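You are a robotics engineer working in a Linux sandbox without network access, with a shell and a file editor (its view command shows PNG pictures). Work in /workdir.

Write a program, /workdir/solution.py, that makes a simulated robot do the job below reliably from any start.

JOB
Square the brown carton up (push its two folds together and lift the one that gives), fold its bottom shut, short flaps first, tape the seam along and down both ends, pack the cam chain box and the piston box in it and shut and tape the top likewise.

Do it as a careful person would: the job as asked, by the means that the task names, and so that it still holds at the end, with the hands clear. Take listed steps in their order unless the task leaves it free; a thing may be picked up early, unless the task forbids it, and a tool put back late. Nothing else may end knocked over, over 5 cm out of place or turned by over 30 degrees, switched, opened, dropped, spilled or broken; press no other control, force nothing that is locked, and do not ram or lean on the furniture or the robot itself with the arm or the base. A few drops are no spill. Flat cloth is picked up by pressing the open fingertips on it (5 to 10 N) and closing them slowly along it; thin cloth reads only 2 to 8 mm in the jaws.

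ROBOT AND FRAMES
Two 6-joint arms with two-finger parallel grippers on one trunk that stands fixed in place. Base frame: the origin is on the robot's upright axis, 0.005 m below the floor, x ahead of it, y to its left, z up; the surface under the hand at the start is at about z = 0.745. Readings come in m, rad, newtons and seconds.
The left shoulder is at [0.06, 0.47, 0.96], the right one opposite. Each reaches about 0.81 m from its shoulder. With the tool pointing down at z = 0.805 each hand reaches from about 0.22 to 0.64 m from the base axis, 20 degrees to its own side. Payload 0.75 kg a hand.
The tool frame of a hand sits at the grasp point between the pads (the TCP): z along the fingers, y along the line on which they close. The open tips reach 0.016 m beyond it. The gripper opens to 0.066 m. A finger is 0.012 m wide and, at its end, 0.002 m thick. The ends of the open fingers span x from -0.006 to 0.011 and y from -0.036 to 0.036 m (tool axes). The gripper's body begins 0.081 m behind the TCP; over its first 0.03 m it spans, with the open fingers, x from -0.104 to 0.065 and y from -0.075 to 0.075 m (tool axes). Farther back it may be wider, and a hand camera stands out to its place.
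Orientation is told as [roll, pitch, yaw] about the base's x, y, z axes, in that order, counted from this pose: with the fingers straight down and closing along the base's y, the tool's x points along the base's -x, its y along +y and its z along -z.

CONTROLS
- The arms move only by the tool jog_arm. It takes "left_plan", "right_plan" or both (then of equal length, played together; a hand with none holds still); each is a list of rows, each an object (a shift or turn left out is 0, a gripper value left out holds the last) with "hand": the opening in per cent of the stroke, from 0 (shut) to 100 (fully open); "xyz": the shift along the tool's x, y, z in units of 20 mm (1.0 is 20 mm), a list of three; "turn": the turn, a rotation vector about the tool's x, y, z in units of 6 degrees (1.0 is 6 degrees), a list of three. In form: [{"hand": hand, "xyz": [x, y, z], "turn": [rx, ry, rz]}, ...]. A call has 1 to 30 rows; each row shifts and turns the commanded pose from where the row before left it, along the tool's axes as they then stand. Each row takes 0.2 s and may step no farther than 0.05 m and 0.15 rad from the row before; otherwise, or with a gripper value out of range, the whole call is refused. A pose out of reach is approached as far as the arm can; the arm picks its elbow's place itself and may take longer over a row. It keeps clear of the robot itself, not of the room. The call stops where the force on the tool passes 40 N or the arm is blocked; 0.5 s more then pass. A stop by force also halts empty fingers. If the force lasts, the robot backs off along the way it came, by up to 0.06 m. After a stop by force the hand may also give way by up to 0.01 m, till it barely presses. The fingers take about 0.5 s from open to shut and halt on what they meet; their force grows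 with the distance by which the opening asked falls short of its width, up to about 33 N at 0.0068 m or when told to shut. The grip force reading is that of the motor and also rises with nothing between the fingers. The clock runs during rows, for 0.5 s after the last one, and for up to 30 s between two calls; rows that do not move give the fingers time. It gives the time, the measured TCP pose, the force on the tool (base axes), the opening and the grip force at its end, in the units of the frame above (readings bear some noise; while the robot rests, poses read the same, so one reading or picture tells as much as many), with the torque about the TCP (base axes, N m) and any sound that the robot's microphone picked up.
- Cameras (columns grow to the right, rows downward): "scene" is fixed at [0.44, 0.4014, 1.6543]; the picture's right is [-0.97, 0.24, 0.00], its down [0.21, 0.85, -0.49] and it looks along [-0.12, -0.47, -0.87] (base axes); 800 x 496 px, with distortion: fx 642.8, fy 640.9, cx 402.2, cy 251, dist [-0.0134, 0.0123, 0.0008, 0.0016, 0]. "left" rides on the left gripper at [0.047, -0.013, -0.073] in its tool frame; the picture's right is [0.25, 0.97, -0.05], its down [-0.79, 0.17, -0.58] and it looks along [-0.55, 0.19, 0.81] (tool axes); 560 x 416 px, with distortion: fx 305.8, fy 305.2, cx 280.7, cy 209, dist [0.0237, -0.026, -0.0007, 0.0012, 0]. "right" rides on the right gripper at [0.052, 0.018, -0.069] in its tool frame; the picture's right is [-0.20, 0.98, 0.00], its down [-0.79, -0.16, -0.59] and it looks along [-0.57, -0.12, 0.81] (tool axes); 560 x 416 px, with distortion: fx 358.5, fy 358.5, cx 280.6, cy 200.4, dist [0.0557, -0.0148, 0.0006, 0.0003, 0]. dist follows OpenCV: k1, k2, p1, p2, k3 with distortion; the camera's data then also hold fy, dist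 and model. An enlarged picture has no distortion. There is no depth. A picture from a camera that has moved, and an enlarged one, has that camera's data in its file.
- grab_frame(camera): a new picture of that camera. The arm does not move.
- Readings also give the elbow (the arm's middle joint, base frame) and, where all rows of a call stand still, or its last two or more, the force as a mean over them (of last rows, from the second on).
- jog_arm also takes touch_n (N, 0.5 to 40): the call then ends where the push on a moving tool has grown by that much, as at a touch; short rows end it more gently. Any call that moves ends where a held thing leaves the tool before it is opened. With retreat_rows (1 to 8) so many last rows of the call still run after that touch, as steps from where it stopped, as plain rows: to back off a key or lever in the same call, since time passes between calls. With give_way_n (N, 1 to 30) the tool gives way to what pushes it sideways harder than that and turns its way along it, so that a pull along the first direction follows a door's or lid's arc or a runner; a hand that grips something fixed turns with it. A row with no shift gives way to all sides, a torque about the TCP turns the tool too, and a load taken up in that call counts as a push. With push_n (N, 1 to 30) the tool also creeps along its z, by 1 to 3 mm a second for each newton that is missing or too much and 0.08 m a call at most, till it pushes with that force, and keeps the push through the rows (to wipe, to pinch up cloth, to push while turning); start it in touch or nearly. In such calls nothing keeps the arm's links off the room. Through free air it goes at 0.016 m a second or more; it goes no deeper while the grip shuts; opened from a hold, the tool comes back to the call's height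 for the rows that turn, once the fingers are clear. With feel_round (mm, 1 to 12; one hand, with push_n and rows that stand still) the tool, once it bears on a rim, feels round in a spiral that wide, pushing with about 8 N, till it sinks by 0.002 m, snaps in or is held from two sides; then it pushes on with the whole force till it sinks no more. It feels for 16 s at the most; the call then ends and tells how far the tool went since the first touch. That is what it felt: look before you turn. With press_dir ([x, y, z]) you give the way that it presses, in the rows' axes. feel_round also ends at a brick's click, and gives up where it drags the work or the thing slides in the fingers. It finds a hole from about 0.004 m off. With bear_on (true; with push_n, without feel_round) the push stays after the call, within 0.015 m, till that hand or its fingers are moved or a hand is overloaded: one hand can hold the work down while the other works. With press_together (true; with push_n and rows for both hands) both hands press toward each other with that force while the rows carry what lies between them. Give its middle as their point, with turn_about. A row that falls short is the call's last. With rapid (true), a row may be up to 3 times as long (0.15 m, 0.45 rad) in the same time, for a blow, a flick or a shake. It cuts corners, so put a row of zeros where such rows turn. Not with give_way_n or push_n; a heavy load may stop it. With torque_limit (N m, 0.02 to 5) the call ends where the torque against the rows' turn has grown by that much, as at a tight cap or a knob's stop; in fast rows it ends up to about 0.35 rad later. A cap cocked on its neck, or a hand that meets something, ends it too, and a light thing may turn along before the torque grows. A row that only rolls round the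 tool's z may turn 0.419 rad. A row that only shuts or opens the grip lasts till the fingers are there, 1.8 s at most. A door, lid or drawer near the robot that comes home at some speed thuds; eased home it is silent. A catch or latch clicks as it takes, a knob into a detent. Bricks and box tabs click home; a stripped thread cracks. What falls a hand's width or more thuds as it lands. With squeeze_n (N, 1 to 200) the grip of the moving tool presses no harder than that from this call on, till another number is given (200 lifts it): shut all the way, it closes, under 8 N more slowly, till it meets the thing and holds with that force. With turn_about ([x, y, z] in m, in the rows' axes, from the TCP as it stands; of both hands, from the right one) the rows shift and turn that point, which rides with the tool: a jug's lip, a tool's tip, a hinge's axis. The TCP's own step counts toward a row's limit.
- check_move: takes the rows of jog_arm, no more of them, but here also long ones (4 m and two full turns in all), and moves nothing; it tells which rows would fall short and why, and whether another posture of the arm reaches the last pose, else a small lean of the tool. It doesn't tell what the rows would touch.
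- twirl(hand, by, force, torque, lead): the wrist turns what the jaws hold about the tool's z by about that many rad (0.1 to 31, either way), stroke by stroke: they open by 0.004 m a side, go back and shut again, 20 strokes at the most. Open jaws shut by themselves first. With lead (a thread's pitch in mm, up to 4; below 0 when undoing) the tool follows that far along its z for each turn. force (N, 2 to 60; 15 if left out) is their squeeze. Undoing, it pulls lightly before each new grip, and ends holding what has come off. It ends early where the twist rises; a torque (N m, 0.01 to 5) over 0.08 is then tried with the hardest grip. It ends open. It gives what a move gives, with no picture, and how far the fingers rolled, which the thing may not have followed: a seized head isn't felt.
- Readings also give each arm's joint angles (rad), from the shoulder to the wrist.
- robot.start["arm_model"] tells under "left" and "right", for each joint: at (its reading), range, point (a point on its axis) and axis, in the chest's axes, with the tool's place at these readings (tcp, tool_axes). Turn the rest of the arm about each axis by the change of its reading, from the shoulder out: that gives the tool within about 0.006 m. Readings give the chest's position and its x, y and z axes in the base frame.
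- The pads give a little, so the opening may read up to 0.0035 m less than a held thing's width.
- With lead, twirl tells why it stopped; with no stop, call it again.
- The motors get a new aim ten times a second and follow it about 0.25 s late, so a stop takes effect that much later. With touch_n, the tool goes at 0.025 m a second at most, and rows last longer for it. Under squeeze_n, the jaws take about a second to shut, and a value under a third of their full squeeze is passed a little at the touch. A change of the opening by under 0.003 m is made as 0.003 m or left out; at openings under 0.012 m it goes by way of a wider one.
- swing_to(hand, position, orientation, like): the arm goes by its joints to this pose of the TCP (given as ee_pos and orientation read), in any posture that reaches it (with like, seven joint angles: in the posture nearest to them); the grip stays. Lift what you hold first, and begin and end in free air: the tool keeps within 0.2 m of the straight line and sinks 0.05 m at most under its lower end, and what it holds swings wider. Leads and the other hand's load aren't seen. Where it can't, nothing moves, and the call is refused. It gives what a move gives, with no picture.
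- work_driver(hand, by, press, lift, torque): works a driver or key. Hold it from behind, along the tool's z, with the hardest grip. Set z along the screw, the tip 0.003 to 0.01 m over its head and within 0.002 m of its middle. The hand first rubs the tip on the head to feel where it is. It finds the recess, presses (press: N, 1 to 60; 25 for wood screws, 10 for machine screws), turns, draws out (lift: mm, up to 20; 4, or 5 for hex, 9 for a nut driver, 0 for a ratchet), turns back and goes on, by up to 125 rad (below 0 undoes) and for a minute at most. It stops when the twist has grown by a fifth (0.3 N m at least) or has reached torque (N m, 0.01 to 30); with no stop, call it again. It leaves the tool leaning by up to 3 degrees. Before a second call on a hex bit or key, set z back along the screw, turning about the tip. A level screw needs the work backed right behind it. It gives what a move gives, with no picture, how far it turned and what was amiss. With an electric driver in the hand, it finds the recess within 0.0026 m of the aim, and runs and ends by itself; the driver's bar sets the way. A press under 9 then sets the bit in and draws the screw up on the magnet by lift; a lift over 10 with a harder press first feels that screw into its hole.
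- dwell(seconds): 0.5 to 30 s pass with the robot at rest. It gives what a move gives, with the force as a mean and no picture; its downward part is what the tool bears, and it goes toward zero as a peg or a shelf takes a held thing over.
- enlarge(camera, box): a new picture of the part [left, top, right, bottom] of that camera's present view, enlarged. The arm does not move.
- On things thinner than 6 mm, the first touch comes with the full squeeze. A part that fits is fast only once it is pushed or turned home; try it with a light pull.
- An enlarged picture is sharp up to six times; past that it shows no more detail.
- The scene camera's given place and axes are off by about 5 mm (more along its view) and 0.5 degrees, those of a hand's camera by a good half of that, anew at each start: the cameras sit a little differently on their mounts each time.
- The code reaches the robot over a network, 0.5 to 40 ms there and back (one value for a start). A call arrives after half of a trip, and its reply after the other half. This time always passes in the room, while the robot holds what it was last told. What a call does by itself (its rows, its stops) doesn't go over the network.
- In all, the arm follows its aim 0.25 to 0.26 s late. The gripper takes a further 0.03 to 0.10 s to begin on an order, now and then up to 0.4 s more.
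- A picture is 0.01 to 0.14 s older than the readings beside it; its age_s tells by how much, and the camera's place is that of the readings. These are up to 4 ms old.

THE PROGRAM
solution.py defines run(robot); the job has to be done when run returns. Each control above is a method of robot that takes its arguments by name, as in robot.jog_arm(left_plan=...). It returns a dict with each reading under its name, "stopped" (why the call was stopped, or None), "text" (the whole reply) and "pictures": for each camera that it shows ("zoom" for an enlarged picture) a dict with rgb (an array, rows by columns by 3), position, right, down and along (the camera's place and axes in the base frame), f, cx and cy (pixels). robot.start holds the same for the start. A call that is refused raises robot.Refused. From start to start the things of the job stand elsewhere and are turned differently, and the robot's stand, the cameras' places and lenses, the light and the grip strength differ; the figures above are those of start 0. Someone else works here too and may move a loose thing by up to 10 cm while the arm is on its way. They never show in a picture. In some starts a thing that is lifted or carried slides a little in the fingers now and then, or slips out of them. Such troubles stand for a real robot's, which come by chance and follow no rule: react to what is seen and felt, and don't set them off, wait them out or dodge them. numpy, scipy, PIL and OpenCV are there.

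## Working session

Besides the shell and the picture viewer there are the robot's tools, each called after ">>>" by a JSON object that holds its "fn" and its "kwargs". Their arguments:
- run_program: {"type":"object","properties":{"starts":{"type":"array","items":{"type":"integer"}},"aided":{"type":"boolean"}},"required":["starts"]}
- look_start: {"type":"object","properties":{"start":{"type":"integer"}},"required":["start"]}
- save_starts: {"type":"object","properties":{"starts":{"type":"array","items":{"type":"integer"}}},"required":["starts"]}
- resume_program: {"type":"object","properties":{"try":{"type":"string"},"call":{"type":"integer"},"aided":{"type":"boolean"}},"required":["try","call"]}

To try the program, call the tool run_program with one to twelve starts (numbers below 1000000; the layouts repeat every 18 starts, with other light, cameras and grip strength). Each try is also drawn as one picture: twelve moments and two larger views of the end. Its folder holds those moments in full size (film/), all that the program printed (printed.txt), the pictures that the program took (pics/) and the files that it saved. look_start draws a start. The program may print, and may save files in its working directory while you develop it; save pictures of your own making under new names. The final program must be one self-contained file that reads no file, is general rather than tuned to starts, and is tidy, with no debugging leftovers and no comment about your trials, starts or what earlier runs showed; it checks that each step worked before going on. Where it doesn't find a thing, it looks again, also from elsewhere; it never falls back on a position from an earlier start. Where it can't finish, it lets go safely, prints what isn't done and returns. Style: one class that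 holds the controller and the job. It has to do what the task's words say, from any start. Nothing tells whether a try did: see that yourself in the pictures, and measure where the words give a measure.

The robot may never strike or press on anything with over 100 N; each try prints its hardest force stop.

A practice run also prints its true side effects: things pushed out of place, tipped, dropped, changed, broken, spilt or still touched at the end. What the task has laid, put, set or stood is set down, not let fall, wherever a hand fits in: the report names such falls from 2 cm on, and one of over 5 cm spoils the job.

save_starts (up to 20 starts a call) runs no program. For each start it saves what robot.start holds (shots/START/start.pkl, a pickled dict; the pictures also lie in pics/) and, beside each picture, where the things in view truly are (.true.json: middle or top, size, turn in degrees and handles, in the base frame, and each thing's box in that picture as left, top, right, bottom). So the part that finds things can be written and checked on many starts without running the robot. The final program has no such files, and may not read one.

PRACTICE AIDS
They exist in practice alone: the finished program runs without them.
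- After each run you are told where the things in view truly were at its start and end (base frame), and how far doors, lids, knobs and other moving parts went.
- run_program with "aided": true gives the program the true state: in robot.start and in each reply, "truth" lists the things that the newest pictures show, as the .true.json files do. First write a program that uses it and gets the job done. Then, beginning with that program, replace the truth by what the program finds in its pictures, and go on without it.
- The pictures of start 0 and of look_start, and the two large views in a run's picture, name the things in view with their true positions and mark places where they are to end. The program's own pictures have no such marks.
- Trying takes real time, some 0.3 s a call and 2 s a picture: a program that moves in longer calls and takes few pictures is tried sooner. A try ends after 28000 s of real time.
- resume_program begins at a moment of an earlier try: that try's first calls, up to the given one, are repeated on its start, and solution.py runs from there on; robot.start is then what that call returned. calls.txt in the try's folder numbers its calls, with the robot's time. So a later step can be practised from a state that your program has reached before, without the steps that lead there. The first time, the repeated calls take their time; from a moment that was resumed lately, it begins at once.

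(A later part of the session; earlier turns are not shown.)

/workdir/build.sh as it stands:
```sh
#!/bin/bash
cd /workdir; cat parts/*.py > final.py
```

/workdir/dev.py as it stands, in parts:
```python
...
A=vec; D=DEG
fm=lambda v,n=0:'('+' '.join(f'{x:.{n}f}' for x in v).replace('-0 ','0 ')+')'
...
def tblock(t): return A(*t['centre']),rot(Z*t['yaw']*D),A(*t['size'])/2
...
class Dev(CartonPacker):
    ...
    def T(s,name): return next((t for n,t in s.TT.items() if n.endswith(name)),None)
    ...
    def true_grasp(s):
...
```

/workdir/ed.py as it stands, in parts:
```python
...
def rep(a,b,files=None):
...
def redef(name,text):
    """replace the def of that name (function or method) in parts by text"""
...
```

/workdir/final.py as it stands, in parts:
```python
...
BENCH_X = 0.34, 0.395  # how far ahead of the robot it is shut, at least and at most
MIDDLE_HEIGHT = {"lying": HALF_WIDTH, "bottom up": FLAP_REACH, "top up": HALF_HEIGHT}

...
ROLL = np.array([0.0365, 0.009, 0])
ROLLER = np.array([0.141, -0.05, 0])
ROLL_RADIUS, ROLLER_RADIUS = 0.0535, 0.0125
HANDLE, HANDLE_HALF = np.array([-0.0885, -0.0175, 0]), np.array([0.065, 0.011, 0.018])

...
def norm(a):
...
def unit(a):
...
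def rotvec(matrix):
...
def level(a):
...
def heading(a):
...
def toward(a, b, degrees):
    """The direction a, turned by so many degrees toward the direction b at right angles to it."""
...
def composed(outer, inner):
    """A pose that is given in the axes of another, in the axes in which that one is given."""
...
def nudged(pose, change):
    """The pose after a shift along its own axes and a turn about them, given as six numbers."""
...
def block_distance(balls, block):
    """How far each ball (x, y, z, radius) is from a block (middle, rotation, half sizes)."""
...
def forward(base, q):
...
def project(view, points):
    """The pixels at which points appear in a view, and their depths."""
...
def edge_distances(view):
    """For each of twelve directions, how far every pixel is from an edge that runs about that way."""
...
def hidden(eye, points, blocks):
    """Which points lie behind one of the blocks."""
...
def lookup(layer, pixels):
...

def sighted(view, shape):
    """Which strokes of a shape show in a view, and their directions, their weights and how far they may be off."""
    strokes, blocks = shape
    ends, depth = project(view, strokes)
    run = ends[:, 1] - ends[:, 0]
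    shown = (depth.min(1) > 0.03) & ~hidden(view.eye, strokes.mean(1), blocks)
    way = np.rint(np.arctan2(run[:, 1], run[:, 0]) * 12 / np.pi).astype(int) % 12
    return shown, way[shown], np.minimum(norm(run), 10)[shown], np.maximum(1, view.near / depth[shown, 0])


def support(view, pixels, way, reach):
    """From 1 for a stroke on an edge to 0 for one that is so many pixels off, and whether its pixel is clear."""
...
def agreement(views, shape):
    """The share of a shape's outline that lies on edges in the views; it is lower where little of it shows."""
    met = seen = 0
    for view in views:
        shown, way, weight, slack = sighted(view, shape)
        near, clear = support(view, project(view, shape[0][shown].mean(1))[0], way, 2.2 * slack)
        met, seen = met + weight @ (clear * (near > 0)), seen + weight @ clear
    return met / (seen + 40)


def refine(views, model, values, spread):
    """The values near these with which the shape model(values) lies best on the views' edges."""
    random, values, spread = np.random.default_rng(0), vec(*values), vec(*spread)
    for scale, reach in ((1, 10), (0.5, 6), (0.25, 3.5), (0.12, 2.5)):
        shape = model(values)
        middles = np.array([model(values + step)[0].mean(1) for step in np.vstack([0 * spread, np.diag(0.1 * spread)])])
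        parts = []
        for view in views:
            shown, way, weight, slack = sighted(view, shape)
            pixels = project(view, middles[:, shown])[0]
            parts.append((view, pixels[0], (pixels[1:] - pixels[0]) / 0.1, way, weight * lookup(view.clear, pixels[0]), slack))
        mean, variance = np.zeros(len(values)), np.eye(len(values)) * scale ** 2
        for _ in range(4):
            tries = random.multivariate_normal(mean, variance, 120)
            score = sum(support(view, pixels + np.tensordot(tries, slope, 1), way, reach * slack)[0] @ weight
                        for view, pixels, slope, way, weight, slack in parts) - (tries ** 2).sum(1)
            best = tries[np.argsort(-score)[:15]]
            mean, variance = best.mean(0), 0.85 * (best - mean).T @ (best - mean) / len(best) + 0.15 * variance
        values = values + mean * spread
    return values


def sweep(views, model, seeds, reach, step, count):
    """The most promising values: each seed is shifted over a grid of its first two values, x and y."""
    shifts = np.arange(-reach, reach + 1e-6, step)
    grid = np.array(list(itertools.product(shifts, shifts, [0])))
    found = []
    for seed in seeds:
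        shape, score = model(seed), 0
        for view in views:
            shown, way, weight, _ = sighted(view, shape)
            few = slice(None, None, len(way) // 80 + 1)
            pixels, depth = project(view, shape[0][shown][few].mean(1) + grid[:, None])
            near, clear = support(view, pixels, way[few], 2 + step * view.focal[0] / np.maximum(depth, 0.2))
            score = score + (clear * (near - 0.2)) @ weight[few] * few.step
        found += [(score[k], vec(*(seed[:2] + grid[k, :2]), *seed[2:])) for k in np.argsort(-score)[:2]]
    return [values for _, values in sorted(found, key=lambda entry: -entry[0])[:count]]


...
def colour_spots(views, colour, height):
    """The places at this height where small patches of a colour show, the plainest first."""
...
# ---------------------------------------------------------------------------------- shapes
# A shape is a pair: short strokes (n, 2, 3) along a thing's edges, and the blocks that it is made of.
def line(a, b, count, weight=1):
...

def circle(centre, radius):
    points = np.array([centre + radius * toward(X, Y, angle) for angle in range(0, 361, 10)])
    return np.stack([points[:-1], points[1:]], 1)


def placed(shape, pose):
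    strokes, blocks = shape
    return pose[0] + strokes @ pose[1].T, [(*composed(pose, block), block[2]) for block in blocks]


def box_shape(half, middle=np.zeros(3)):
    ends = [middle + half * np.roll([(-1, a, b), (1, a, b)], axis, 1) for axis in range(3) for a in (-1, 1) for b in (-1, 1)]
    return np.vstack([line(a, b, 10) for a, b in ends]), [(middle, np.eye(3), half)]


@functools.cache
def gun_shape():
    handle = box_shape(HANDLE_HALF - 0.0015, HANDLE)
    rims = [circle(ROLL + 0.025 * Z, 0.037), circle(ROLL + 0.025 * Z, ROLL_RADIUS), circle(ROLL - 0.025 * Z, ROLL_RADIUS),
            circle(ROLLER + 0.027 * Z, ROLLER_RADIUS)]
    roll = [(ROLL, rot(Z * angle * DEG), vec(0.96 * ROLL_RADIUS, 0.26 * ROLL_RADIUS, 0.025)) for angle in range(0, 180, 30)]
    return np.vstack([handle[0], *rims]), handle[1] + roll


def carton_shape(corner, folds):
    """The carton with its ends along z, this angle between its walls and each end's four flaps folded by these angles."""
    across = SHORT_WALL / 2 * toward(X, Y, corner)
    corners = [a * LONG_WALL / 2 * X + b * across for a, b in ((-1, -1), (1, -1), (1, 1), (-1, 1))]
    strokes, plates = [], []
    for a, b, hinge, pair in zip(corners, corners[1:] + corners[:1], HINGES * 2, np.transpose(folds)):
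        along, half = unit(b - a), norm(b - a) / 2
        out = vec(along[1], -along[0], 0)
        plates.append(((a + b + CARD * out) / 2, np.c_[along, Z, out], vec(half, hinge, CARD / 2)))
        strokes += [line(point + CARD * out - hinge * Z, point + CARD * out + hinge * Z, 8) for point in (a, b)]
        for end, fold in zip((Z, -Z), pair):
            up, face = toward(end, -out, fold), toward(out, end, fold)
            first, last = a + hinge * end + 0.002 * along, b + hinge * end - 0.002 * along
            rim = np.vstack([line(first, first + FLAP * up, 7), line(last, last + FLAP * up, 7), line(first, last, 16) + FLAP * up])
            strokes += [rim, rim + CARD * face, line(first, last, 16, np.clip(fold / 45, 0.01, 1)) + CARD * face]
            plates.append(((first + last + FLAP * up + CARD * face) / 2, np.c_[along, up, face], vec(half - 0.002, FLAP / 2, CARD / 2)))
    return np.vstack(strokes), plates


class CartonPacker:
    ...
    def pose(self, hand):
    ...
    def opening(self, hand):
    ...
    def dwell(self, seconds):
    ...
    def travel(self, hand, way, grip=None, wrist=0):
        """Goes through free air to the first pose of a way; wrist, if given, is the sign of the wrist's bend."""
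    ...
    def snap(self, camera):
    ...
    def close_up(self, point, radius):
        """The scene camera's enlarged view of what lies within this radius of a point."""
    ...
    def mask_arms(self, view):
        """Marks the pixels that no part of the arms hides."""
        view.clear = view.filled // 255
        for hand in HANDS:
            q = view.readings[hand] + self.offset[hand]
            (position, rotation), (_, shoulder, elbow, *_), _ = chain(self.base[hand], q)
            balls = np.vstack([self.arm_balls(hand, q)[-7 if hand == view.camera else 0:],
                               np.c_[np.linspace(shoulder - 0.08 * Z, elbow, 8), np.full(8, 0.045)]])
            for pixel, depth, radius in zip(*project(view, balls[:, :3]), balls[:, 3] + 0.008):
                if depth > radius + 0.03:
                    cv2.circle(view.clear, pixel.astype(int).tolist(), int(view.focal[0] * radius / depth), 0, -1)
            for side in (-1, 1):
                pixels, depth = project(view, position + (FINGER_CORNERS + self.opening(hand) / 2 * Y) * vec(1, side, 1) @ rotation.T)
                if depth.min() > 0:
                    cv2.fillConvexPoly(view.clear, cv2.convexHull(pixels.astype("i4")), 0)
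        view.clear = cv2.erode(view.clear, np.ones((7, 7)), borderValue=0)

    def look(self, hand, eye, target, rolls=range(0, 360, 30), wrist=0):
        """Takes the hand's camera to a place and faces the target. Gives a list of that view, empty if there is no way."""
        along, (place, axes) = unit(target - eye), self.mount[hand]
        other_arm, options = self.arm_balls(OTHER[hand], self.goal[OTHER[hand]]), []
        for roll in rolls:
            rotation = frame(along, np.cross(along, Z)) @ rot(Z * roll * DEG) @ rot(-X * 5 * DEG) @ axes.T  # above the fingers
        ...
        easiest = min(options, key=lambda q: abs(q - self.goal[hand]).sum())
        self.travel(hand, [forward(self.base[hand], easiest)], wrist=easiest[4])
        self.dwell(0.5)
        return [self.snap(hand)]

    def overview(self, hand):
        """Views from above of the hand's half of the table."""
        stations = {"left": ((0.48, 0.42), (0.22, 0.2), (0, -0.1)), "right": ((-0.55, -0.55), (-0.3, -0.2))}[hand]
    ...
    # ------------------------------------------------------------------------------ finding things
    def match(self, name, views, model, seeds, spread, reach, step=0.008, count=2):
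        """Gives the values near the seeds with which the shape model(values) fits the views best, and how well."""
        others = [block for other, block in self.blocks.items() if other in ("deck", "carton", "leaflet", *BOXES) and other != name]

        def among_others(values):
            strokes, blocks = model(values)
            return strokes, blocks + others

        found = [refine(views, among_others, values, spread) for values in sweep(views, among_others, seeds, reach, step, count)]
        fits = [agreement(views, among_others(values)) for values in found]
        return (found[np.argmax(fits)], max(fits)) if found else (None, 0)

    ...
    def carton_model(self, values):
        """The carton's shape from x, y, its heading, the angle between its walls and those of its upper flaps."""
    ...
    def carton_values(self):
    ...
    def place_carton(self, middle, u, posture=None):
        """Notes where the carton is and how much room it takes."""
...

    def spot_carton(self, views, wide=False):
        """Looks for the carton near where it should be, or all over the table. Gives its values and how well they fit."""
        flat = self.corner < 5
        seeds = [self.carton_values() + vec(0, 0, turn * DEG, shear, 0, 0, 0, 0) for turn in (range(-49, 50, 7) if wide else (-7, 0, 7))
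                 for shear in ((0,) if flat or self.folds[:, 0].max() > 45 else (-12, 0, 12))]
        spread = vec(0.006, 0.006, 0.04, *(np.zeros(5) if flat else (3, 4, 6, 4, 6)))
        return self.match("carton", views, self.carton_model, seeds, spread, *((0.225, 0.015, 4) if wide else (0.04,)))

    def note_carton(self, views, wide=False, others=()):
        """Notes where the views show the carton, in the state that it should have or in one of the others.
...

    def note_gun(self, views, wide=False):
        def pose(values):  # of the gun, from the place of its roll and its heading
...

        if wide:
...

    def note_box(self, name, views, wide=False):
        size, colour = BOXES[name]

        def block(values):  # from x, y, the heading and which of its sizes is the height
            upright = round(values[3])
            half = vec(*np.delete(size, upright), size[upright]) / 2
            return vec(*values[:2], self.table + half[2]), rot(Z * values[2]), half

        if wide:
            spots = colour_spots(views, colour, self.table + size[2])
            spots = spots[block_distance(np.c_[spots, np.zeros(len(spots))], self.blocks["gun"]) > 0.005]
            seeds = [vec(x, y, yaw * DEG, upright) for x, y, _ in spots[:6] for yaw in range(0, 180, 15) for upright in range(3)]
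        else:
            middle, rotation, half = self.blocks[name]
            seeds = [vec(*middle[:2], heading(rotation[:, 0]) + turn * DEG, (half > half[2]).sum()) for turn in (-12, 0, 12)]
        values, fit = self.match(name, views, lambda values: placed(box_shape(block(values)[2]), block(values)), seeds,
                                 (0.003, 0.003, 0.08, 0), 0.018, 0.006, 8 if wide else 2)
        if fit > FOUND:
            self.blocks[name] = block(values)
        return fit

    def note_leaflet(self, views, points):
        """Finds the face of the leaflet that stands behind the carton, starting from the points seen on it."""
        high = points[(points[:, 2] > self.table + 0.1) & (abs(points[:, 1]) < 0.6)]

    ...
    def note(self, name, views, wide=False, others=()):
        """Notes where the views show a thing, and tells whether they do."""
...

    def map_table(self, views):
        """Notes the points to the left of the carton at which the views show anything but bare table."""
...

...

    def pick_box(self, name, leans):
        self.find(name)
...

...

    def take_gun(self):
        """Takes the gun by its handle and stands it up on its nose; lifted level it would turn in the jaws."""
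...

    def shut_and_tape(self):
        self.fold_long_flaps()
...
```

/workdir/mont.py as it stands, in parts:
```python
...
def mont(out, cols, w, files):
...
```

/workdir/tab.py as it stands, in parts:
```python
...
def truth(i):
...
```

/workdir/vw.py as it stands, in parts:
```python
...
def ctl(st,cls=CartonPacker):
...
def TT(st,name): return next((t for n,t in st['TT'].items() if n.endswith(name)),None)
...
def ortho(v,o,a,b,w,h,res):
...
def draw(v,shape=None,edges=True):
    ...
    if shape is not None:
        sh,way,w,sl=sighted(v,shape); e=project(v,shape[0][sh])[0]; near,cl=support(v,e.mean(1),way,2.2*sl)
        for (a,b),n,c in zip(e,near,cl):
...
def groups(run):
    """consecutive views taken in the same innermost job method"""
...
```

View /workdir/view/a.png

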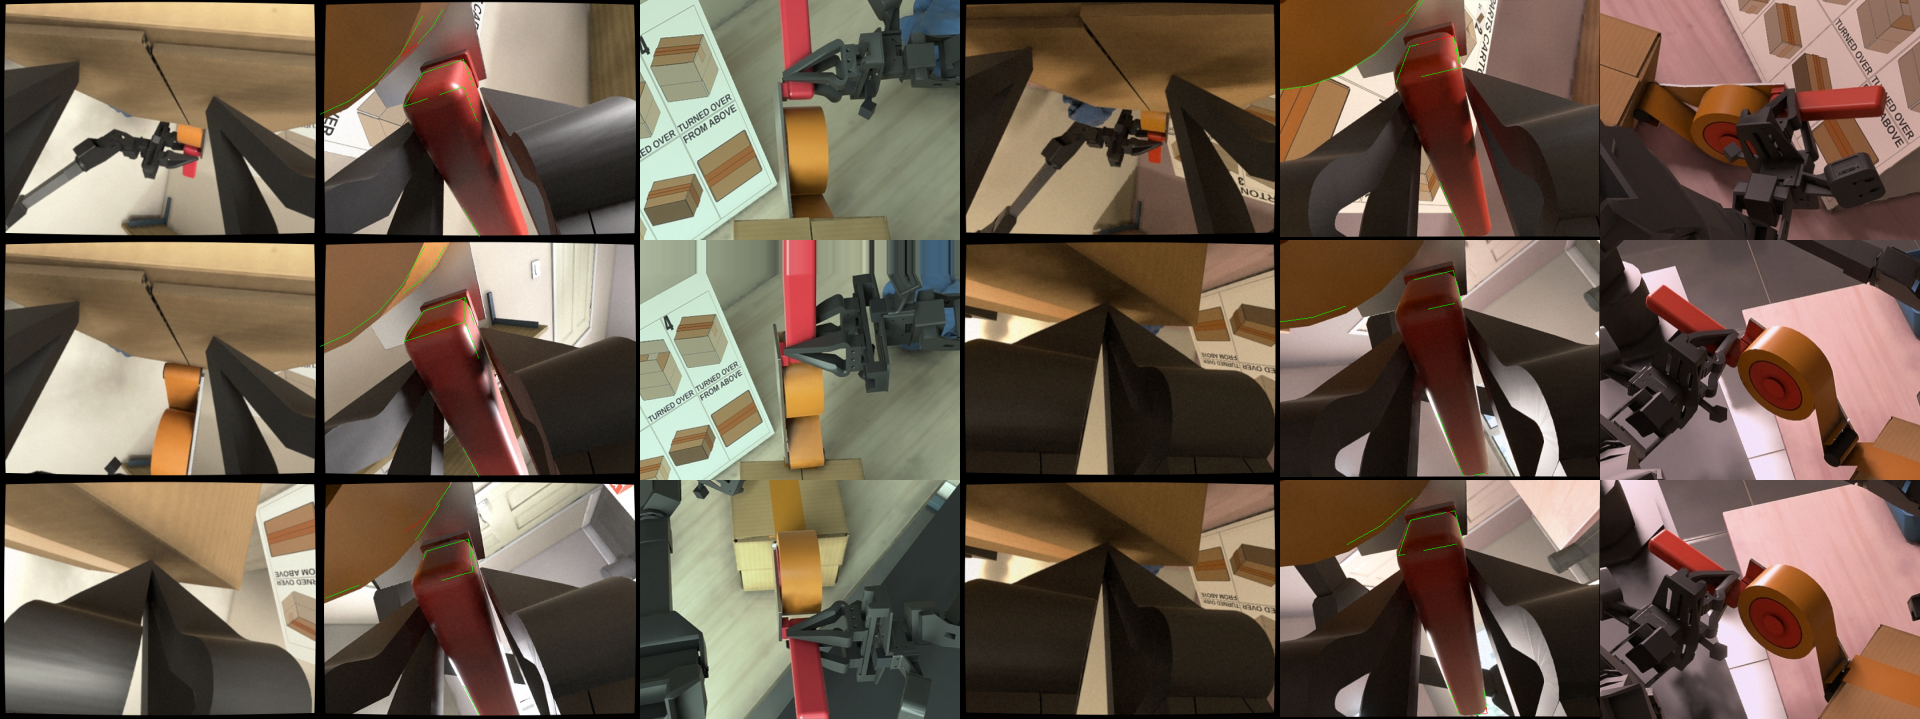

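```bash
cd /workdir && python3 - <<'E'
from vw import *
from tab import truth
print({tuple(t['size']) for i in os.listdir('shots') for k,t in truth(i).items() if k.endswith('gun')},{tuple(t['size']) for i in os.listdir('shots') for k,t in truth(i).items() if k=='brown carton'},{k for i in os.listdir('shots') for k,t in truth(i).items() if k.endswith('gun')})
ims=[]
g=groups('075_start5')[4][1]+groups('075_start14')[4][1]
for i,z in ((2,-.027),(3,-.027),(3,.025),(7,-.027),(8,.025),(9,.025)):
    v=g[i]; m,R,_=v.st['blocks']['gun']; ims.append(ortho(v,m+R@A(.05,0,z),R[:,0],R[:,1],.115,.075,.0004)); print(fm((v.eye-m)@R*1e3))
mont('view/a.png',3,575,ims)
E
```

```text
{(0.307, 0.125, 0.058)} {(0.24, 0.101, 0.004)} {'red tape gun'}
(103 -130 151)
(101 101 150)
(101 101 150)
(100 -129 149)
(98 101 149)
(-169 0 151)
```

View /workdir/view/a.png

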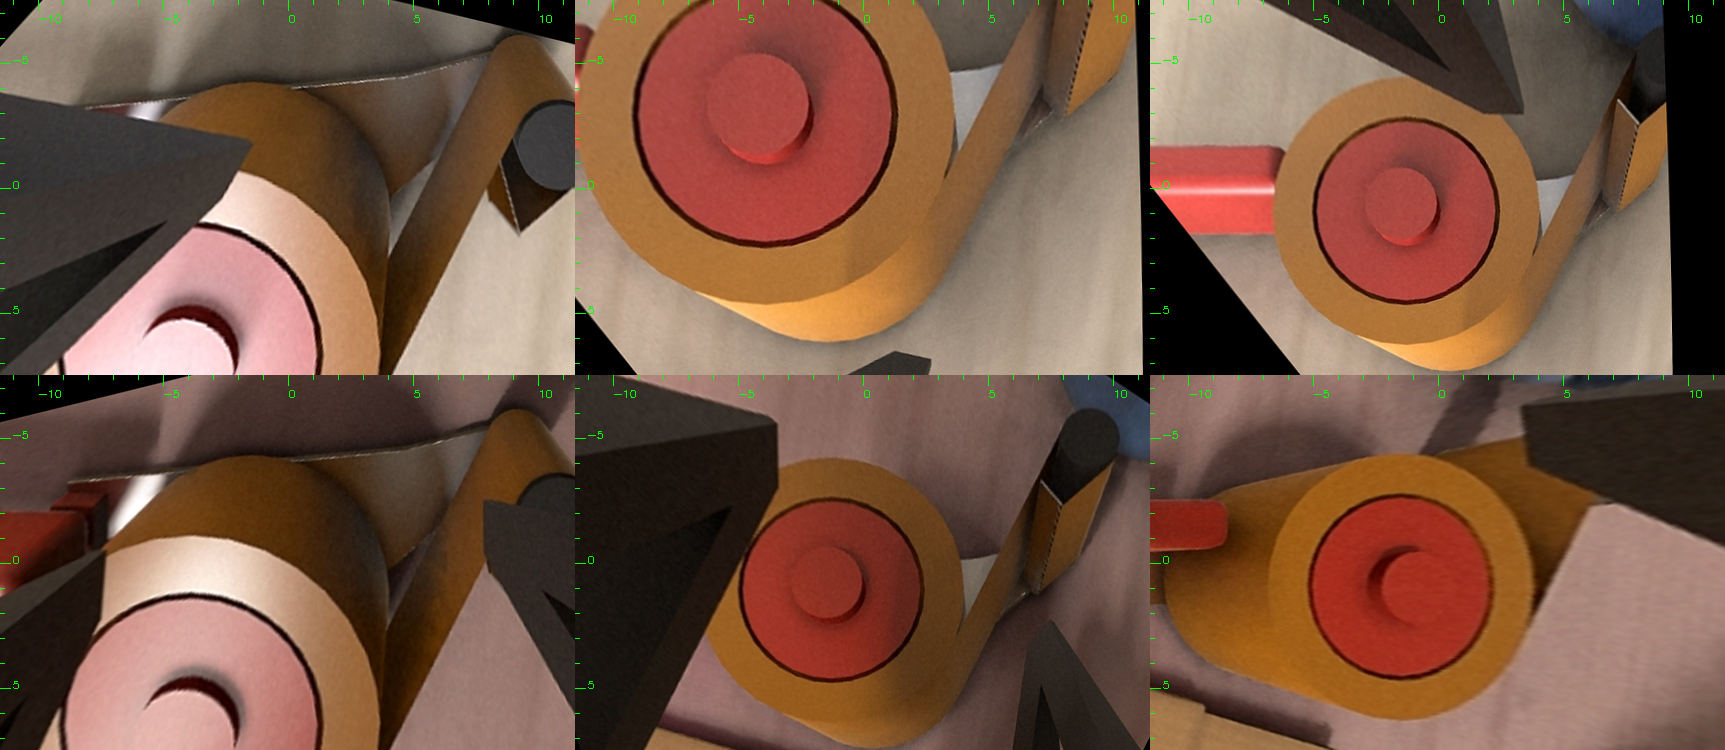

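```bash
cd /workdir && python3 - <<'E'
from ed import *
redef('sighted','''
def sighted(view, shape):
    """Which strokes of a shape show in a view, and their directions, their weights and how far they may be off."""
    middles, ends, normals = shape[0].swapaxes(0, 1)
    pixels, depth = project(view, middles)
    run = 2 * (project(view, ends)[0] - pixels)
    shown = (depth > 0.03) & (abs(((normals - middles) * unit(middles - view.eye)).sum(1)) < 1)
    shown[shown] = ~hidden(view.eye, middles[shown], shape[1])
    way = np.rint(np.arctan2(run[:, 1], run[:, 0]) * 12 / np.pi).astype(int) % 12
    return shown, way[shown], np.minimum(norm(run), 10)[shown], np.maximum(1, view.near / depth[shown])
''')
rep("shape[0][shown].mean(1))[0], way, 2.2","shape[0][shown, 0])[0], way, 2.2")
rep("model(values + step)[0].mean(1)","model(values + step)[0][:, 0]")
rep("shape[0][shown][few].mean(1) + grid","shape[0][shown, 0][few] + grid")
rep("# A shape is a pair: short strokes (n, 2, 3) along a thing's edges, and the blocks that it is made of.",
"""# A shape is a pair: short strokes along a thing's outline, and the blocks that it is made of. A stroke is three
# points: its middle, its end and the tip of a normal. The longer the normal, the more exactly edge-on the surface
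# must be seen for the stroke to show; sharp edges have none.""")
redef('line','''
def line(a, b, count, weight=1, normal=np.zeros(3)):
    """Strokes from a to b; a weight below 1 shortens each."""
    return np.linspace(a, b, 2 * count + 1)[1::2, None] + np.array([np.zeros(3), (b - a) * weight / count / 2, normal])
''')
redef('circle','''
def circle(centre, radius):
    points = [centre + radius * toward(X, Y, angle) for angle in range(0, 361, 10)]
    return np.vstack([line(a, b, 1) for a, b in itertools.pairwise(points)])


def joined(*shapes):
    return np.vstack([strokes for strokes, _ in shapes]), [block for _, blocks in shapes for block in blocks]


def cylinder_shape(centre, radius, half):
    ends, outward = (centre - half * Z, centre + half * Z), [toward(X, Y, angle) for angle in range(0, 360, 10)]
    sides = [line(*ends, 8, normal=out / np.sin(5 * DEG)) + radius * out for out in outward]
    blocks = [(centre, rot(Z * angle * DEG), vec(0.96 * radius, 0.26 * radius, half)) for angle in range(0, 180, 30)]
    return np.vstack(sides + [circle(end, radius) for end in ends]), blocks
''')
redef('box_shape','''
def box_shape(half, middle=np.zeros(3), rounding=0):
    strokes = []
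    for axis, a, b in itertools.product(range(3), (-1, 1), (-1, 1)):
        along, first, second = np.roll(np.diag([1, a, b]), axis, 1)
        ends = [middle + (half - rounding) * (end + first + second) for end in (-along, along)]
        outward = [toward(first, second, angle) for angle in (11, 34, 56, 79)] if rounding else [np.zeros(3)]
        strokes += [line(*ends, 6 + int(half[axis] / 0.007), normal=out / np.sin(11.5 * DEG)) + rounding * out for out in outward]
    return np.vstack(strokes), [(middle, np.eye(3), half - 0.4 * rounding)]
''')
redef('gun_shape','''
def gun_shape():
    band = placed(box_shape(vec(0.051, 0.0004, TAPE_HALF)), (vec(0.1065, -0.011, 0), rot(-Z * 62.5 * DEG)))
    corners = [vec(x, y, -0.027) for x, y in ((-0.01, 0.024), (-0.04, 0.023), (-0.04, -0.031), (0.096, -0.044), (0.135, -0.055))]
    plate = np.vstack([line(a, b, 9) for a, b in itertools.pairwise(corners)]), [(vec(0.035, -0.005, -0.028), np.eye(3), vec(0.074, 0.026, 0.001))]
    return joined(box_shape(HANDLE_HALF, HANDLE, 0.006), cylinder_shape(ROLL, ROLL_RADIUS, TAPE_HALF), band, plate,
                  cylinder_shape(ROLLER, ROLLER_RADIUS, 0.025), (circle(ROLL + TAPE_HALF * Z, HUB_RADIUS), []))
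''')
rep("ROLL_RADIUS, ROLLER_RADIUS = 0.0535, 0.0125","ROLL_RADIUS, HUB_RADIUS, ROLLER_RADIUS, TAPE_HALF = 0.0535, 0.037, 0.0125, 0.024")
rep("[-7 if hand == view.camera else 0:]","[-7 if hand == view.camera else len(self.held[hand]):]")
rep("e=project(v,shape[0][sh])[0]; near,cl=support(v,e.mean(1),way,2.2*sl)","e=project(v,shape[0][sh,:2])[0]; near,cl=support(v,e[:,0],way,2.2*sl); e[:,0]=2*e[:,0]-e[:,1]",['vw.py'])
E
cat > t_geo.py <<'E'
from vw import *
from scipy.optimize import least_squares
from scipy.ndimage import map_coordinates
def shape(p):
    final.ROLL=A(p[0],p[1],p[2]); final.ROLL_RADIUS,final.TAPE_HALF,final.HUB_RADIUS=p[3:6]; final.HANDLE=p[6:9]; final.HANDLE_HALF=p[9:12]; final.ROLLER=p[12:15]; final.ROLLER_RADIUS=p[15]
    return gun_shape.__wrapped__()
p0=np.r_[ROLL,ROLL_RADIUS,TAPE_HALF,HUB_RADIUS,HANDLE,HANDLE_HALF,ROLLER,ROLLER_RADIUS]; print(fm(p0*1e3,1))
for run in ('075_start14','075_start12','075_start5'):
    GG=groups(run); V=GG[4][1]+[v for k,g in GG if 'take_gun' in k for v in g if v.camera=='right'][:2]+GG[2][1][:1]
    st=V[0].st; b=tblock(TT(st,'gun')); b=b[0]+st['gauge'],st['blocks']['gun'][1]; x=np.zeros(16+3*len(V))
    for it in range(3):
        S=placed(shape(p0+x[:16]),b); I=[]
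        for i,v in enumerate(V):
            sh,way,w,sl=sighted(v,S); ok=lookup(v.clear,project(v,S[0][sh,0])[0])>0; I.append((np.flatnonzero(sh)[ok],way[ok],w[ok]**.5/3,edge_distances(v).astype('f4')))
        def res(x):
            S=placed(shape(p0+x[:16]),b)[0][:,0]; o=[x[:16]/.003,x[16:]/.0007]
            for i,(v,(idx,way,w,E)) in enumerate(zip(V,I)): u=project(v,S[idx]+x[16+3*i:19+3*i])[0]; o.append(w*map_coordinates(E,[way,u[:,1],u[:,0]],order=1,mode='nearest'))
            return np.concatenate(o)
        jac=lambda x:np.array([(res(x+d)-res(x-d))/.0006 for d in np.eye(len(x))*.0003]).T
        x=least_squares(res,x,jac,loss='cauchy',x_scale=.001,max_nfev=10).x
    print(fm((p0+x[:16])*1e3,1))
S=placed(shape(p0+x[:16]),b)
mont('view/a.png',4,440,[draw(v,placed(S,(x[16+3*i:19+3*i],np.eye(3))),False) for i,v in enumerate(V)])
E
time python3 t_geo.py
```

```text
(36.5 9.0 0.0 53.5 24.0 37.0 -88.5 -17.5 0.0 65.0 11.0 18.0 141.0 -50.0 0.0 12.5)
(35.4 10.1 0.1 53.8 23.7 37.8 -87.5 -16.6 -0.9 64.6 10.7 16.9 140.0 -49.6 0.1 12.1)
(35.4 9.9 0.2 54.0 23.7 37.8 -88.6 -16.6 -1.0 65.5 10.8 16.7 139.8 -49.7 0.3 12.0)
(35.3 9.9 -0.0 54.2 23.8 38.0 -88.8 -16.6 -1.2 65.6 10.9 16.7 140.1 -50.3 0.6 12.0)
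real	0m55.515s
user	1m1.037s
sys	0m0.897s
```

View /workdir/view/a.png

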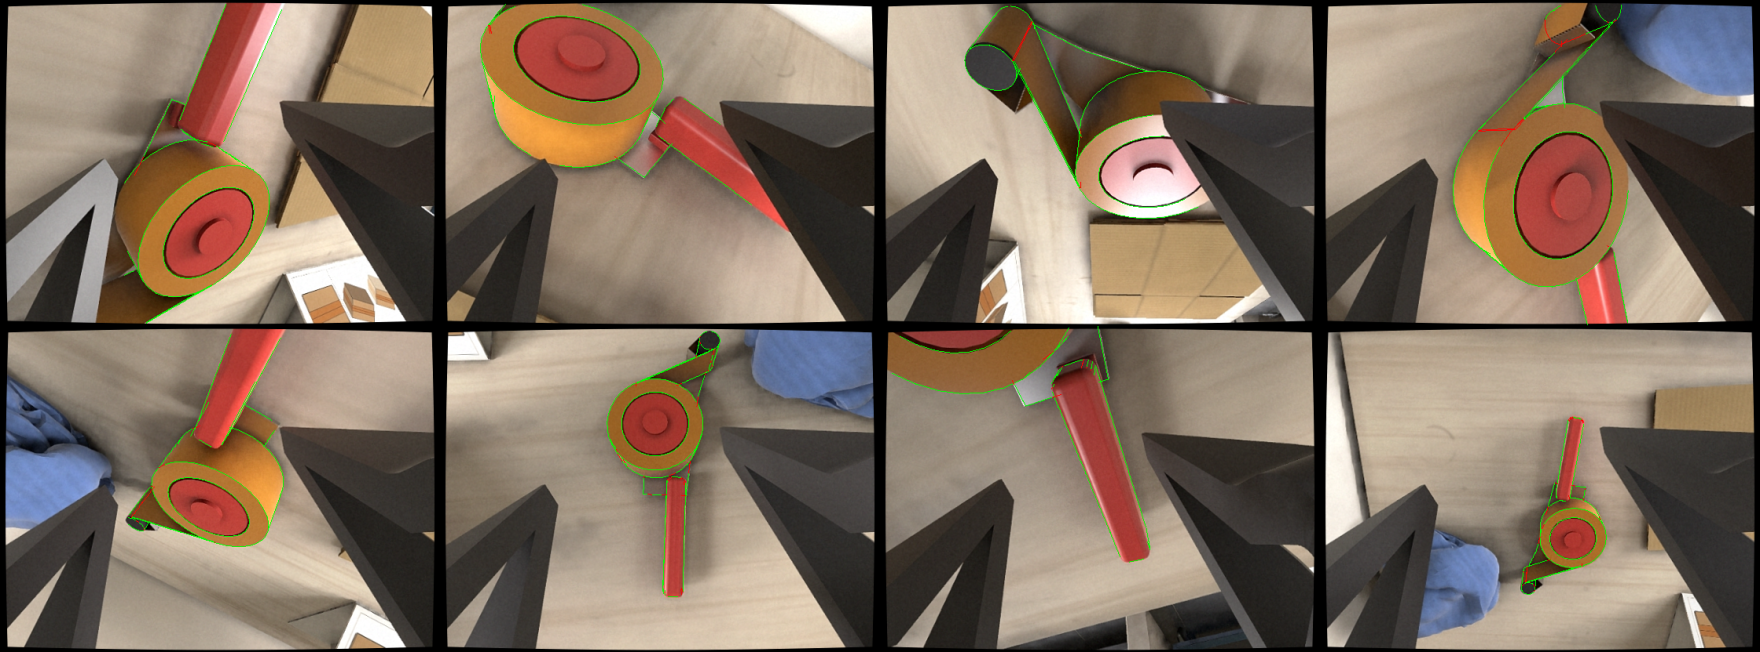

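```bash
cd /workdir && python3 - <<'E'
from ed import *
rep("= 0.0535, 0.037, 0.0125, 0.024","= 0.054, 0.0377, 0.012, 0.024")
rep("ROLLER = np.array([0.141, -0.05, 0])","ROLLER = np.array([0.1412, -0.0505, 0])")
rep("np.array([-0.0885, -0.0175, 0]), np.array([0.065, 0.011, 0.018])","np.array([-0.088, -0.0175, -0.001]), np.array([0.0655, 0.011, 0.017])")
rep('''    band = placed(box_shape(vec(0.051, 0.0004, TAPE_HALF)), (vec(0.1065, -0.011, 0), rot(-Z * 62.5 * DEG)))
''','''    span = line(vec(0.093, 0.016, 0), vec(0.128, -0.051, 0), 12)
    band = np.vstack([span - TAPE_HALF * Z, span + TAPE_HALF * Z]), [(vec(0.107, -0.011, 0), rot(-Z * 62.5 * DEG), vec(0.051, 0.0005, TAPE_HALF))]
''')
rep('''        others = [block for other, block in self.blocks.items() if other in ("deck", "carton", "leaflet", *BOXES) and other != name]

        def among_others(values):
            strokes, blocks = model(values)
            return strokes, blocks + others

        found = [refine(views, among_others, values, spread) for values in sweep(views, among_others, seeds, reach, step, count)]
        fits = [agreement(views, among_others(values)) for values in found]
''','''
        def shape(values):
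            return self.among_others(name, model(values))

        found = [refine(views, shape, values, spread) for values in sweep(views, shape, seeds, reach, step, count)]
        fits = [agreement(views, shape(values)) for values in found]
''')
rep('''    def match(self,''','''    def among_others(self, name, shape):
        """A thing's shape together with the blocks that may hide it."""
        return shape[0], shape[1] + [self.blocks[other] for other in ("deck", "carton", "leaflet", *BOXES) if other in self.blocks and other != name]

    def match(self,''')
rep('''    def map_table(self''','''    def note_grip(self, views):
        """Notes how the views show the gun to lie in the jaws, and gives how well that fits."""
        tool, grip = self.pose("right"), composed(self.gun_in_hand, (GUN_GRIP, np.eye(3)))

        def in_hand(change):
            return composed(nudged(grip, change), (-GUN_GRIP, np.eye(3)))

        def shape(change):
            return self.among_others("gun", placed(gun_shape(), composed(tool, in_hand(change))))

        spread, best, best_fit = vec(0.004, 0.002, 0.003, 0.06, 0.06, 0.06), None, 0
        for swerve, pry in sorted(itertools.product((0, -10, 10, -20, 20), (0, -10, 10)), key=norm):
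            change = refine(views, shape, vec(0, 0, 0, 0, swerve * DEG, pry * DEG), spread)
            change = refine(views, shape, change, spread / 2)
            fit = agreement(views, shape(change))
            if fit > best_fit + 0.02:
                best, best_fit = change, fit
            if best_fit > 0.8:
                break
        if best_fit > FOUND:
            self.gun_in_hand = in_hand(best)
        return best_fit

    def find_grip(self):
        """Looks at the gun in the hand, where it may turn and slide."""
        if self.opening("right") < 0.01:
            raise RuntimeError("the gun has slipped out of the hand")
        self.note_grip([self.snap("right"), self.close_up(composed(self.pose("right"), self.gun_in_hand)[0], 0.19)])

    def map_table(self''')
E
cat > t_grip.py <<'E'
from vw import *
rng=np.random.default_rng(1); ims=[]
for run in sys.argv[1:]:
    G=[g for k,g in groups(run) if 'find_grip' in k]; R={}
    for i,g in enumerate(G):
        c=ctl(g[-1].st,Dev); T=c.true_grasp()
        for v in g: c.mask_arms(v)
        for cams in ('rs','r'):
            for far in (0,1):
                d=far*rng.uniform(-1,1,6)*A(.01,.001,.005,.15,.25,.25); c.gun_in_hand=composed(nudged(composed(T,(GUN_GRIP,np.eye(3))),d),(-GUN_GRIP,np.eye(3)))
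                t=time.time(); f=c.note_grip([v for v in g if v.camera[0] in cams]); H=c.gun_in_hand
                R.setdefault((cams,far),[]).append([*(H[0]+H[1]@ROLLER-T[0]-T[1]@ROLLER)*1e3,rotvec(T[1].T@H[1])[0]/D,f*100,(time.time()-t)*10])
                if (cams,far)==('rs',0) and i%9==1: ims+=[cv2.resize(draw(v,c.among_others('gun',placed(gun_shape(),composed(c.pose('right'),H))),False),(560,416)) for v in g if v.camera!='left']
    for k,r in R.items(): r=np.array(r); print(run,k,'mean',fm(r.mean(0),1),'sd',fm(r.std(0),1),'max',fm(abs(r-np.median(r,0)).max(0)[:4]),f'{r[:,4].min():.0f}')
mont('view/a.png',4,440,ims[:4]+ims[6:10]+ims[12:16])
E
time python3 t_grip.py 075_start14 075_start12 075_start5
```

```text
075_start14 ('rs', 0) mean (0.4 0.1 -1.0 -0.7 93.0 3.1) sd (0.6 1.5 1.5 0.8 2.0 0.1) max (1 4 4 1) 89
075_start14 ('rs', 1) mean (0.3 0.2 -1.1 -0.7 92.4 1.0) sd (0.7 1.6 1.6 0.8 2.5 0.6) max (2 4 3 2) 85
075_start14 ('r', 0) mean (-0.8 -0.8 1.2 -1.5 88.9 0.5) sd (1.7 1.0 7.0 1.5 3.1 0.0) max (3 2 16 5) 81
075_start14 ('r', 1) mean (-3.4 -0.3 1.3 -0.3 87.6 0.8) sd (5.3 3.9 11.8 3.8 3.9 0.7) max (16 13 27 12) 81
075_start12 ('rs', 0) mean (-1.0 -0.6 -1.1 -0.8 87.5 3.0) sd (1.0 2.2 1.5 0.8 3.2 0.1) max (2 4 3 2) 83
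075_start12 ('rs', 1) mean (-1.0 -0.5 -1.2 -0.9 87.4 0.9) sd (0.9 2.4 1.9 0.7 3.3 0.4) max (2 4 5 1) 83
075_start12 ('r', 0) mean (-1.1 -0.7 -3.0 -0.8 90.7 0.5) sd (1.1 2.0 3.8 1.0 3.4 0.0) max (3 4 13 2) 83
075_start12 ('r', 1) mean (-1.8 -1.3 0.7 -0.7 89.9 1.0) sd (2.2 2.9 10.0 1.7 4.1 0.7) max (7 10 39 6) 81
075_start5 ('rs', 0) mean (0.2 -1.1 -5.3 -2.5 91.0 3.0) sd (0.6 1.6 3.2 2.2 3.2 0.2) max (1 3 10 5) 84
075_start5 ('rs', 1) mean (-0.4 0.9 -5.0 -2.1 90.2 1.2) sd (1.5 6.4 3.7 2.4 3.8 1.4) max (7 28 10 5) 80
075_start5 ('r', 0) mean (-0.9 0.3 -5.1 -2.2 87.4 0.6) sd (1.0 3.8 8.1 2.6 3.7 0.3) max (3 11 29 8) 81
075_start5 ('r', 1) mean (-5.4 3.4 -10.5 -0.7 86.0 1.3) sd (7.2 14.4 18.9 4.9 4.4 1.5) max (18 50 46 15) 78
real	0m44.623s
user	0m44.134s
sys	0m0.748s
```

```bash
cd /workdir && sed -i '$d' t_grip.py && python3 - <<'E'
from ed import *
rep('''        self.note_grip([self.snap("right"), self.close_up(composed(self.pose("right"), self.gun_in_hand)[0], 0.19)])''',
'''        own = self.snap("right")  # sees the handle from close by, and right between the fingers
        own.near, own.clear = 0.15, cv2.erode(own.filled // 255, np.ones((7, 7)), borderValue=0)
        self.note_grip([own, self.snap("left"), self.close_up(composed(self.pose("right"), self.gun_in_hand)[0], 0.19)])''')
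rep('''        self.travel(hand, [forward(self.base[hand], easiest)], wrist=easiest[4])
        self.dwell(0.5)
''','''        self.travel(hand, [forward(self.base[hand], easiest)], wrist=easiest[4])
        if hand in self.carried or self.opening(hand) > 0.06:
            self.dwell(0.5)
        else:
            self.grip(hand, 100)
''')
redef('confirm','''
    def shape_of(self, name):
        if name == "carton":
            return self.carton_model(self.carton_values())
        return placed(gun_shape() if name == "gun" else box_shape(self.blocks[name][2]), self.blocks[name])

    def has_moved(self, name, views):
        shape = self.among_others(name, self.shape_of(name))

        def model(shift):
            return placed(shape, (vec(*shift, 0), np.eye(3)))

        here = agreement(views, model(refine(views, model, np.zeros(2), (0.001, 0.001))))
        shift, fit = self.match(name, views, model, [np.zeros(2)], (0.003, 0.003), 0.11, 0.005)
        return here < 0.6 * FOUND or norm(shift) > 0.008 and fit > here + 0.1

    def confirm(self, name, hands):
        """Makes sure, with the hands about to touch it, that a thing is still where it was."""
        if self.has_moved(name, [self.snap(camera) for camera in (*hands, "scene")]):
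            raise RuntimeError(f"the {name} is no longer where it was")
''')
rep('''            rim = np.vstack([line(first, first + FLAP * up, 7), line(last, last + FLAP * up, 7), line(first, last, 16) + FLAP * up])
            strokes += [rim, rim + CARD * face, line(first, last, 16, np.clip(fold / 45, 0.01, 1)) + CARD * face]
''','''            lip = line(first, last, 16, np.interp(fold, (75, 85), (1, 0.01 if hinge == HINGES[0] else 1)))  # tape hides a seam
            rim = np.vstack([line(first, first + FLAP * up, 7), line(last, last + FLAP * up, 7), lip + FLAP * up])
            strokes += [rim, rim + CARD * face, line(first, last, 16, np.clip(fold / 45, 0.01, 1)) + CARD * unit(face + out)]
''')
redef('spot_carton','''
    def spot_carton(self, views, wide=False):
        """Looks for the carton round where it should be, or all over the table. Gives its values and how well they fit."""
        flat, shut = self.corner < 5, self.folds[:, 0] > 85
        seeds = [self.carton_values() + vec(0, 0, turn * DEG, shear, 0, 0, 0, 0) for turn in (range(-49, 50, 7) if wide else (-7, 0, 7))
                 for shear in ((0,) if flat or shut.any() else (-12, 0, 12))]
        spread = vec(0.006, 0.006, 0.04, 3 * (not flat), *vec(4, 6, 4, 6) * (not flat and not shut[0]))
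        return self.match("carton", views, self.carton_model, seeds, spread, *((0.225, 0.015, 4) if wide else (0.11, 0.01, 3)))
''')
redef('note_gun','''
    def candidates(self, name, views, colour, height, wide):
        """Where a thing of this colour may be: round where it should be, or anywhere."""
        spots = colour_spots(views, colour, self.table + height)
        return spots[:6] if wide else spots[norm(level(spots - self.blocks[name][0])) < 0.16][:3]

    def note_gun(self, views, wide=False):
        def pose(values):  # of the gun, from the place of its roll and its heading
            rotation = rot(Z * values[2])
            return vec(*values[:2], self.table + GUN_HALF[2]) - rotation @ ROLL, rotation

        seeds = [vec(x, y, yaw * DEG) for x, y, _ in self.candidates("gun", views, "red", 0.05, wide) for yaw in range(0, 360, 10)]
        if "gun" in self.blocks:
            roll, rotation = composed(self.blocks["gun"], (ROLL, np.eye(3)))
            seeds.append(vec(*roll[:2], heading(rotation[:, 0])))
        values, fit = self.match("gun", views, lambda values: placed(gun_shape(), pose(values)), seeds, (0.005, 0.005, 0.06), 0.024, 0.008, 8)
        if fit > FOUND:
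            self.blocks["gun"] = *pose(values), GUN_HALF
        return fit
''')
redef('note_box','''
    def note_box(self, name, views, wide=False):
        size, colour = BOXES[name]

        def block(values):  # from x, y, the heading, which of its sizes is the height, and its scale
            upright = round(values[3])
            half = vec(*np.delete(size, upright), size[upright]) * values[4] / 2
            return vec(*values[:2], self.table + half[2]), rot(Z * values[2]), half

        def model(values):
            middle, rotation, half = block(values)
            return placed((box_shape(np.ones(3))[0] * half, [(*ORIGIN, half)]), (middle, rotation))

        spots = self.candidates(name, views, colour, size[2], wide)
        spots = spots[block_distance(np.c_[spots, np.zeros(len(spots))], self.blocks["gun"]) > 0.005]
        seeds = [vec(x, y, yaw * DEG, upright, 1) for x, y, _ in spots for yaw in range(0, 180, 12) for upright in range(3)]
        if name in self.blocks:
            middle, rotation, half = self.blocks[name]
            seeds.append(vec(*middle[:2], heading(rotation[:, 0]), (half > half[2]).sum(), 1))
        values, fit = self.match(name, views, model, seeds, (0.003, 0.003, 0.08, 0, 0.015), 0.025, 0.005, 8)
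        if fit > FOUND:
            self.blocks[name] = block(values)
        return fit
''')
rep("line(*ends, 6 + int(half[axis] / 0.007), normal=","line(*ends, 10, normal=")
rep('''            return placed((box_shape(np.ones(3))[0] * half, [(*ORIGIN, half)]), (middle, rotation))''','''            return placed((cube * half, [(*ORIGIN, half)]), (middle, rotation))''')
rep('''        size, colour = BOXES[name]

        def block''','''        (size, colour), cube = BOXES[name], box_shape(np.ones(3))[0]

        def block''')
rep("spread, reach, step=0.008, count=2):","spread, reach, step, count=2):")
E
cat > t_find.py <<'E'
"""replays every find/confirm of the runs offline"""
from vw import *
rng=np.random.default_rng(0)
def subject(k,g):
    if 'take_gun' in k: return 'gun'
    if 'pick_box' in k:
        v=g[0]; B=v.st['blocks']; return min((n for n in BOXES if n in B),key=lambda n:norm(np.cross(unit(B[n][0]-v.eye),v.axes[:,2] if 'find' in k else -Z)))
    return 'carton'
for run in sys.argv[1:]:
    o=[[],[]]
    for i,(k,g) in enumerate(groups(run)):
        if g[-1].camera!='scene' or len(g)<2: continue
        n=subject(k,g); c=ctl(g[-1].st,Dev); c.line=''; t=time.time()
        if 'confirm' in k:
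            f=agreement(g,c.among_others(n,c.shape_of(n))); m=c.has_moved(n,g); hit=0
            for d in (.02,.04,.06,.1):
                c=ctl(g[-1].st); s=d*toward(X,Y,rng.uniform(0,360))
                if n=='carton': c.place_carton(c.middle+s,c.u)
                else: c.blocks[n]=(c.blocks[n][0]+s,*c.blocks[n][1:])
                hit+=c.has_moved(n,g)
            o[0].append(f'{i}{n[:3]}{f*100:.0f}'+'!'*int(m)+f'/{hit}'*int(hit<4))
        elif 'find' in k:
            if 'shut_and_tape' in k and n=='carton' or 'bottom up'==c.posture in c.taped: c.folds[0]=90
            c.note(n,g); o[1].append(re.sub(r'\)\(.*',')',c.line.strip()))
    print(run,*o[0],'\n  ',*o[1])
E
time python3 t_find.py 075_start14 075_start12 075_start5
```

```text
075_start14 6cam79 12cam76 14cam89 15car85 17car89 19car89 21car95 23car86 25car92 28gun86 41car83 43car81 45car91 47car90 50cam78 51car71 56pis89 57car64 60car93 62car85 65gun82 
   pis91(0 1 0 -1) pis87(0 0 -1 -2) pis91(0 1 0 0) cam84(0 0 0 0) car96(0 1 0 -0) car96(0 0 0 0) car93(0 0 1 -0) car87(-2 0 1 0) car91(1 1 1 -0) gun90(1 2 1 0) car83(0 0 1 0) car82(-1 1 1 0) car93(-1 1 0 -0) car87(-1 1 1 -0) car92(-1 0 1 0) cam87(0 1 0 -0) car88(0 1 1 0) pis92(0 1 0 1) pis93(0 1 0 0) car82(0 0 1 0) car87(0 1 1 -0) gun91(0 2 1 1) car80(-1 -1 1 -0)
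075_start12 6cam90 11cam58! 12car79 14car83 16car83 18car93 20car92 22car89 25gun89 41car59 44gun87 
   cam91(1 0 0 -1) cam91(1 1 0 0) car89(-1 53 0 -1) car93(0 1 0 -1) car93(0 1 2 -0) car91(0 1 2 0) car93(0 1 2 0) gun88(0 0 1 -0) car82(1 0 2 -0) gun87(0 1 1 -0) car83(0 0 2 -0)
075_start5 6pis74 8cam67 9car87 11car97 13car95 15car97 17car89 19car93 22gun89 39car67 42gun88 
   pis92(0 -1 1 0) cam85(0 -2 1 0) car91(-14 49 0 -5) car91(0 -1 0 -0) car93(0 -1 2 0) car89(0 0 2 -0) car91(-1 0 2 -0) gun90(1 0 1 0) car81(0 -1 2 0) gun91(1 0 1 0) car84(0 -1 2 -0)
real	1m28.990s
user	1m28.299s
sys	0m1.043s
```

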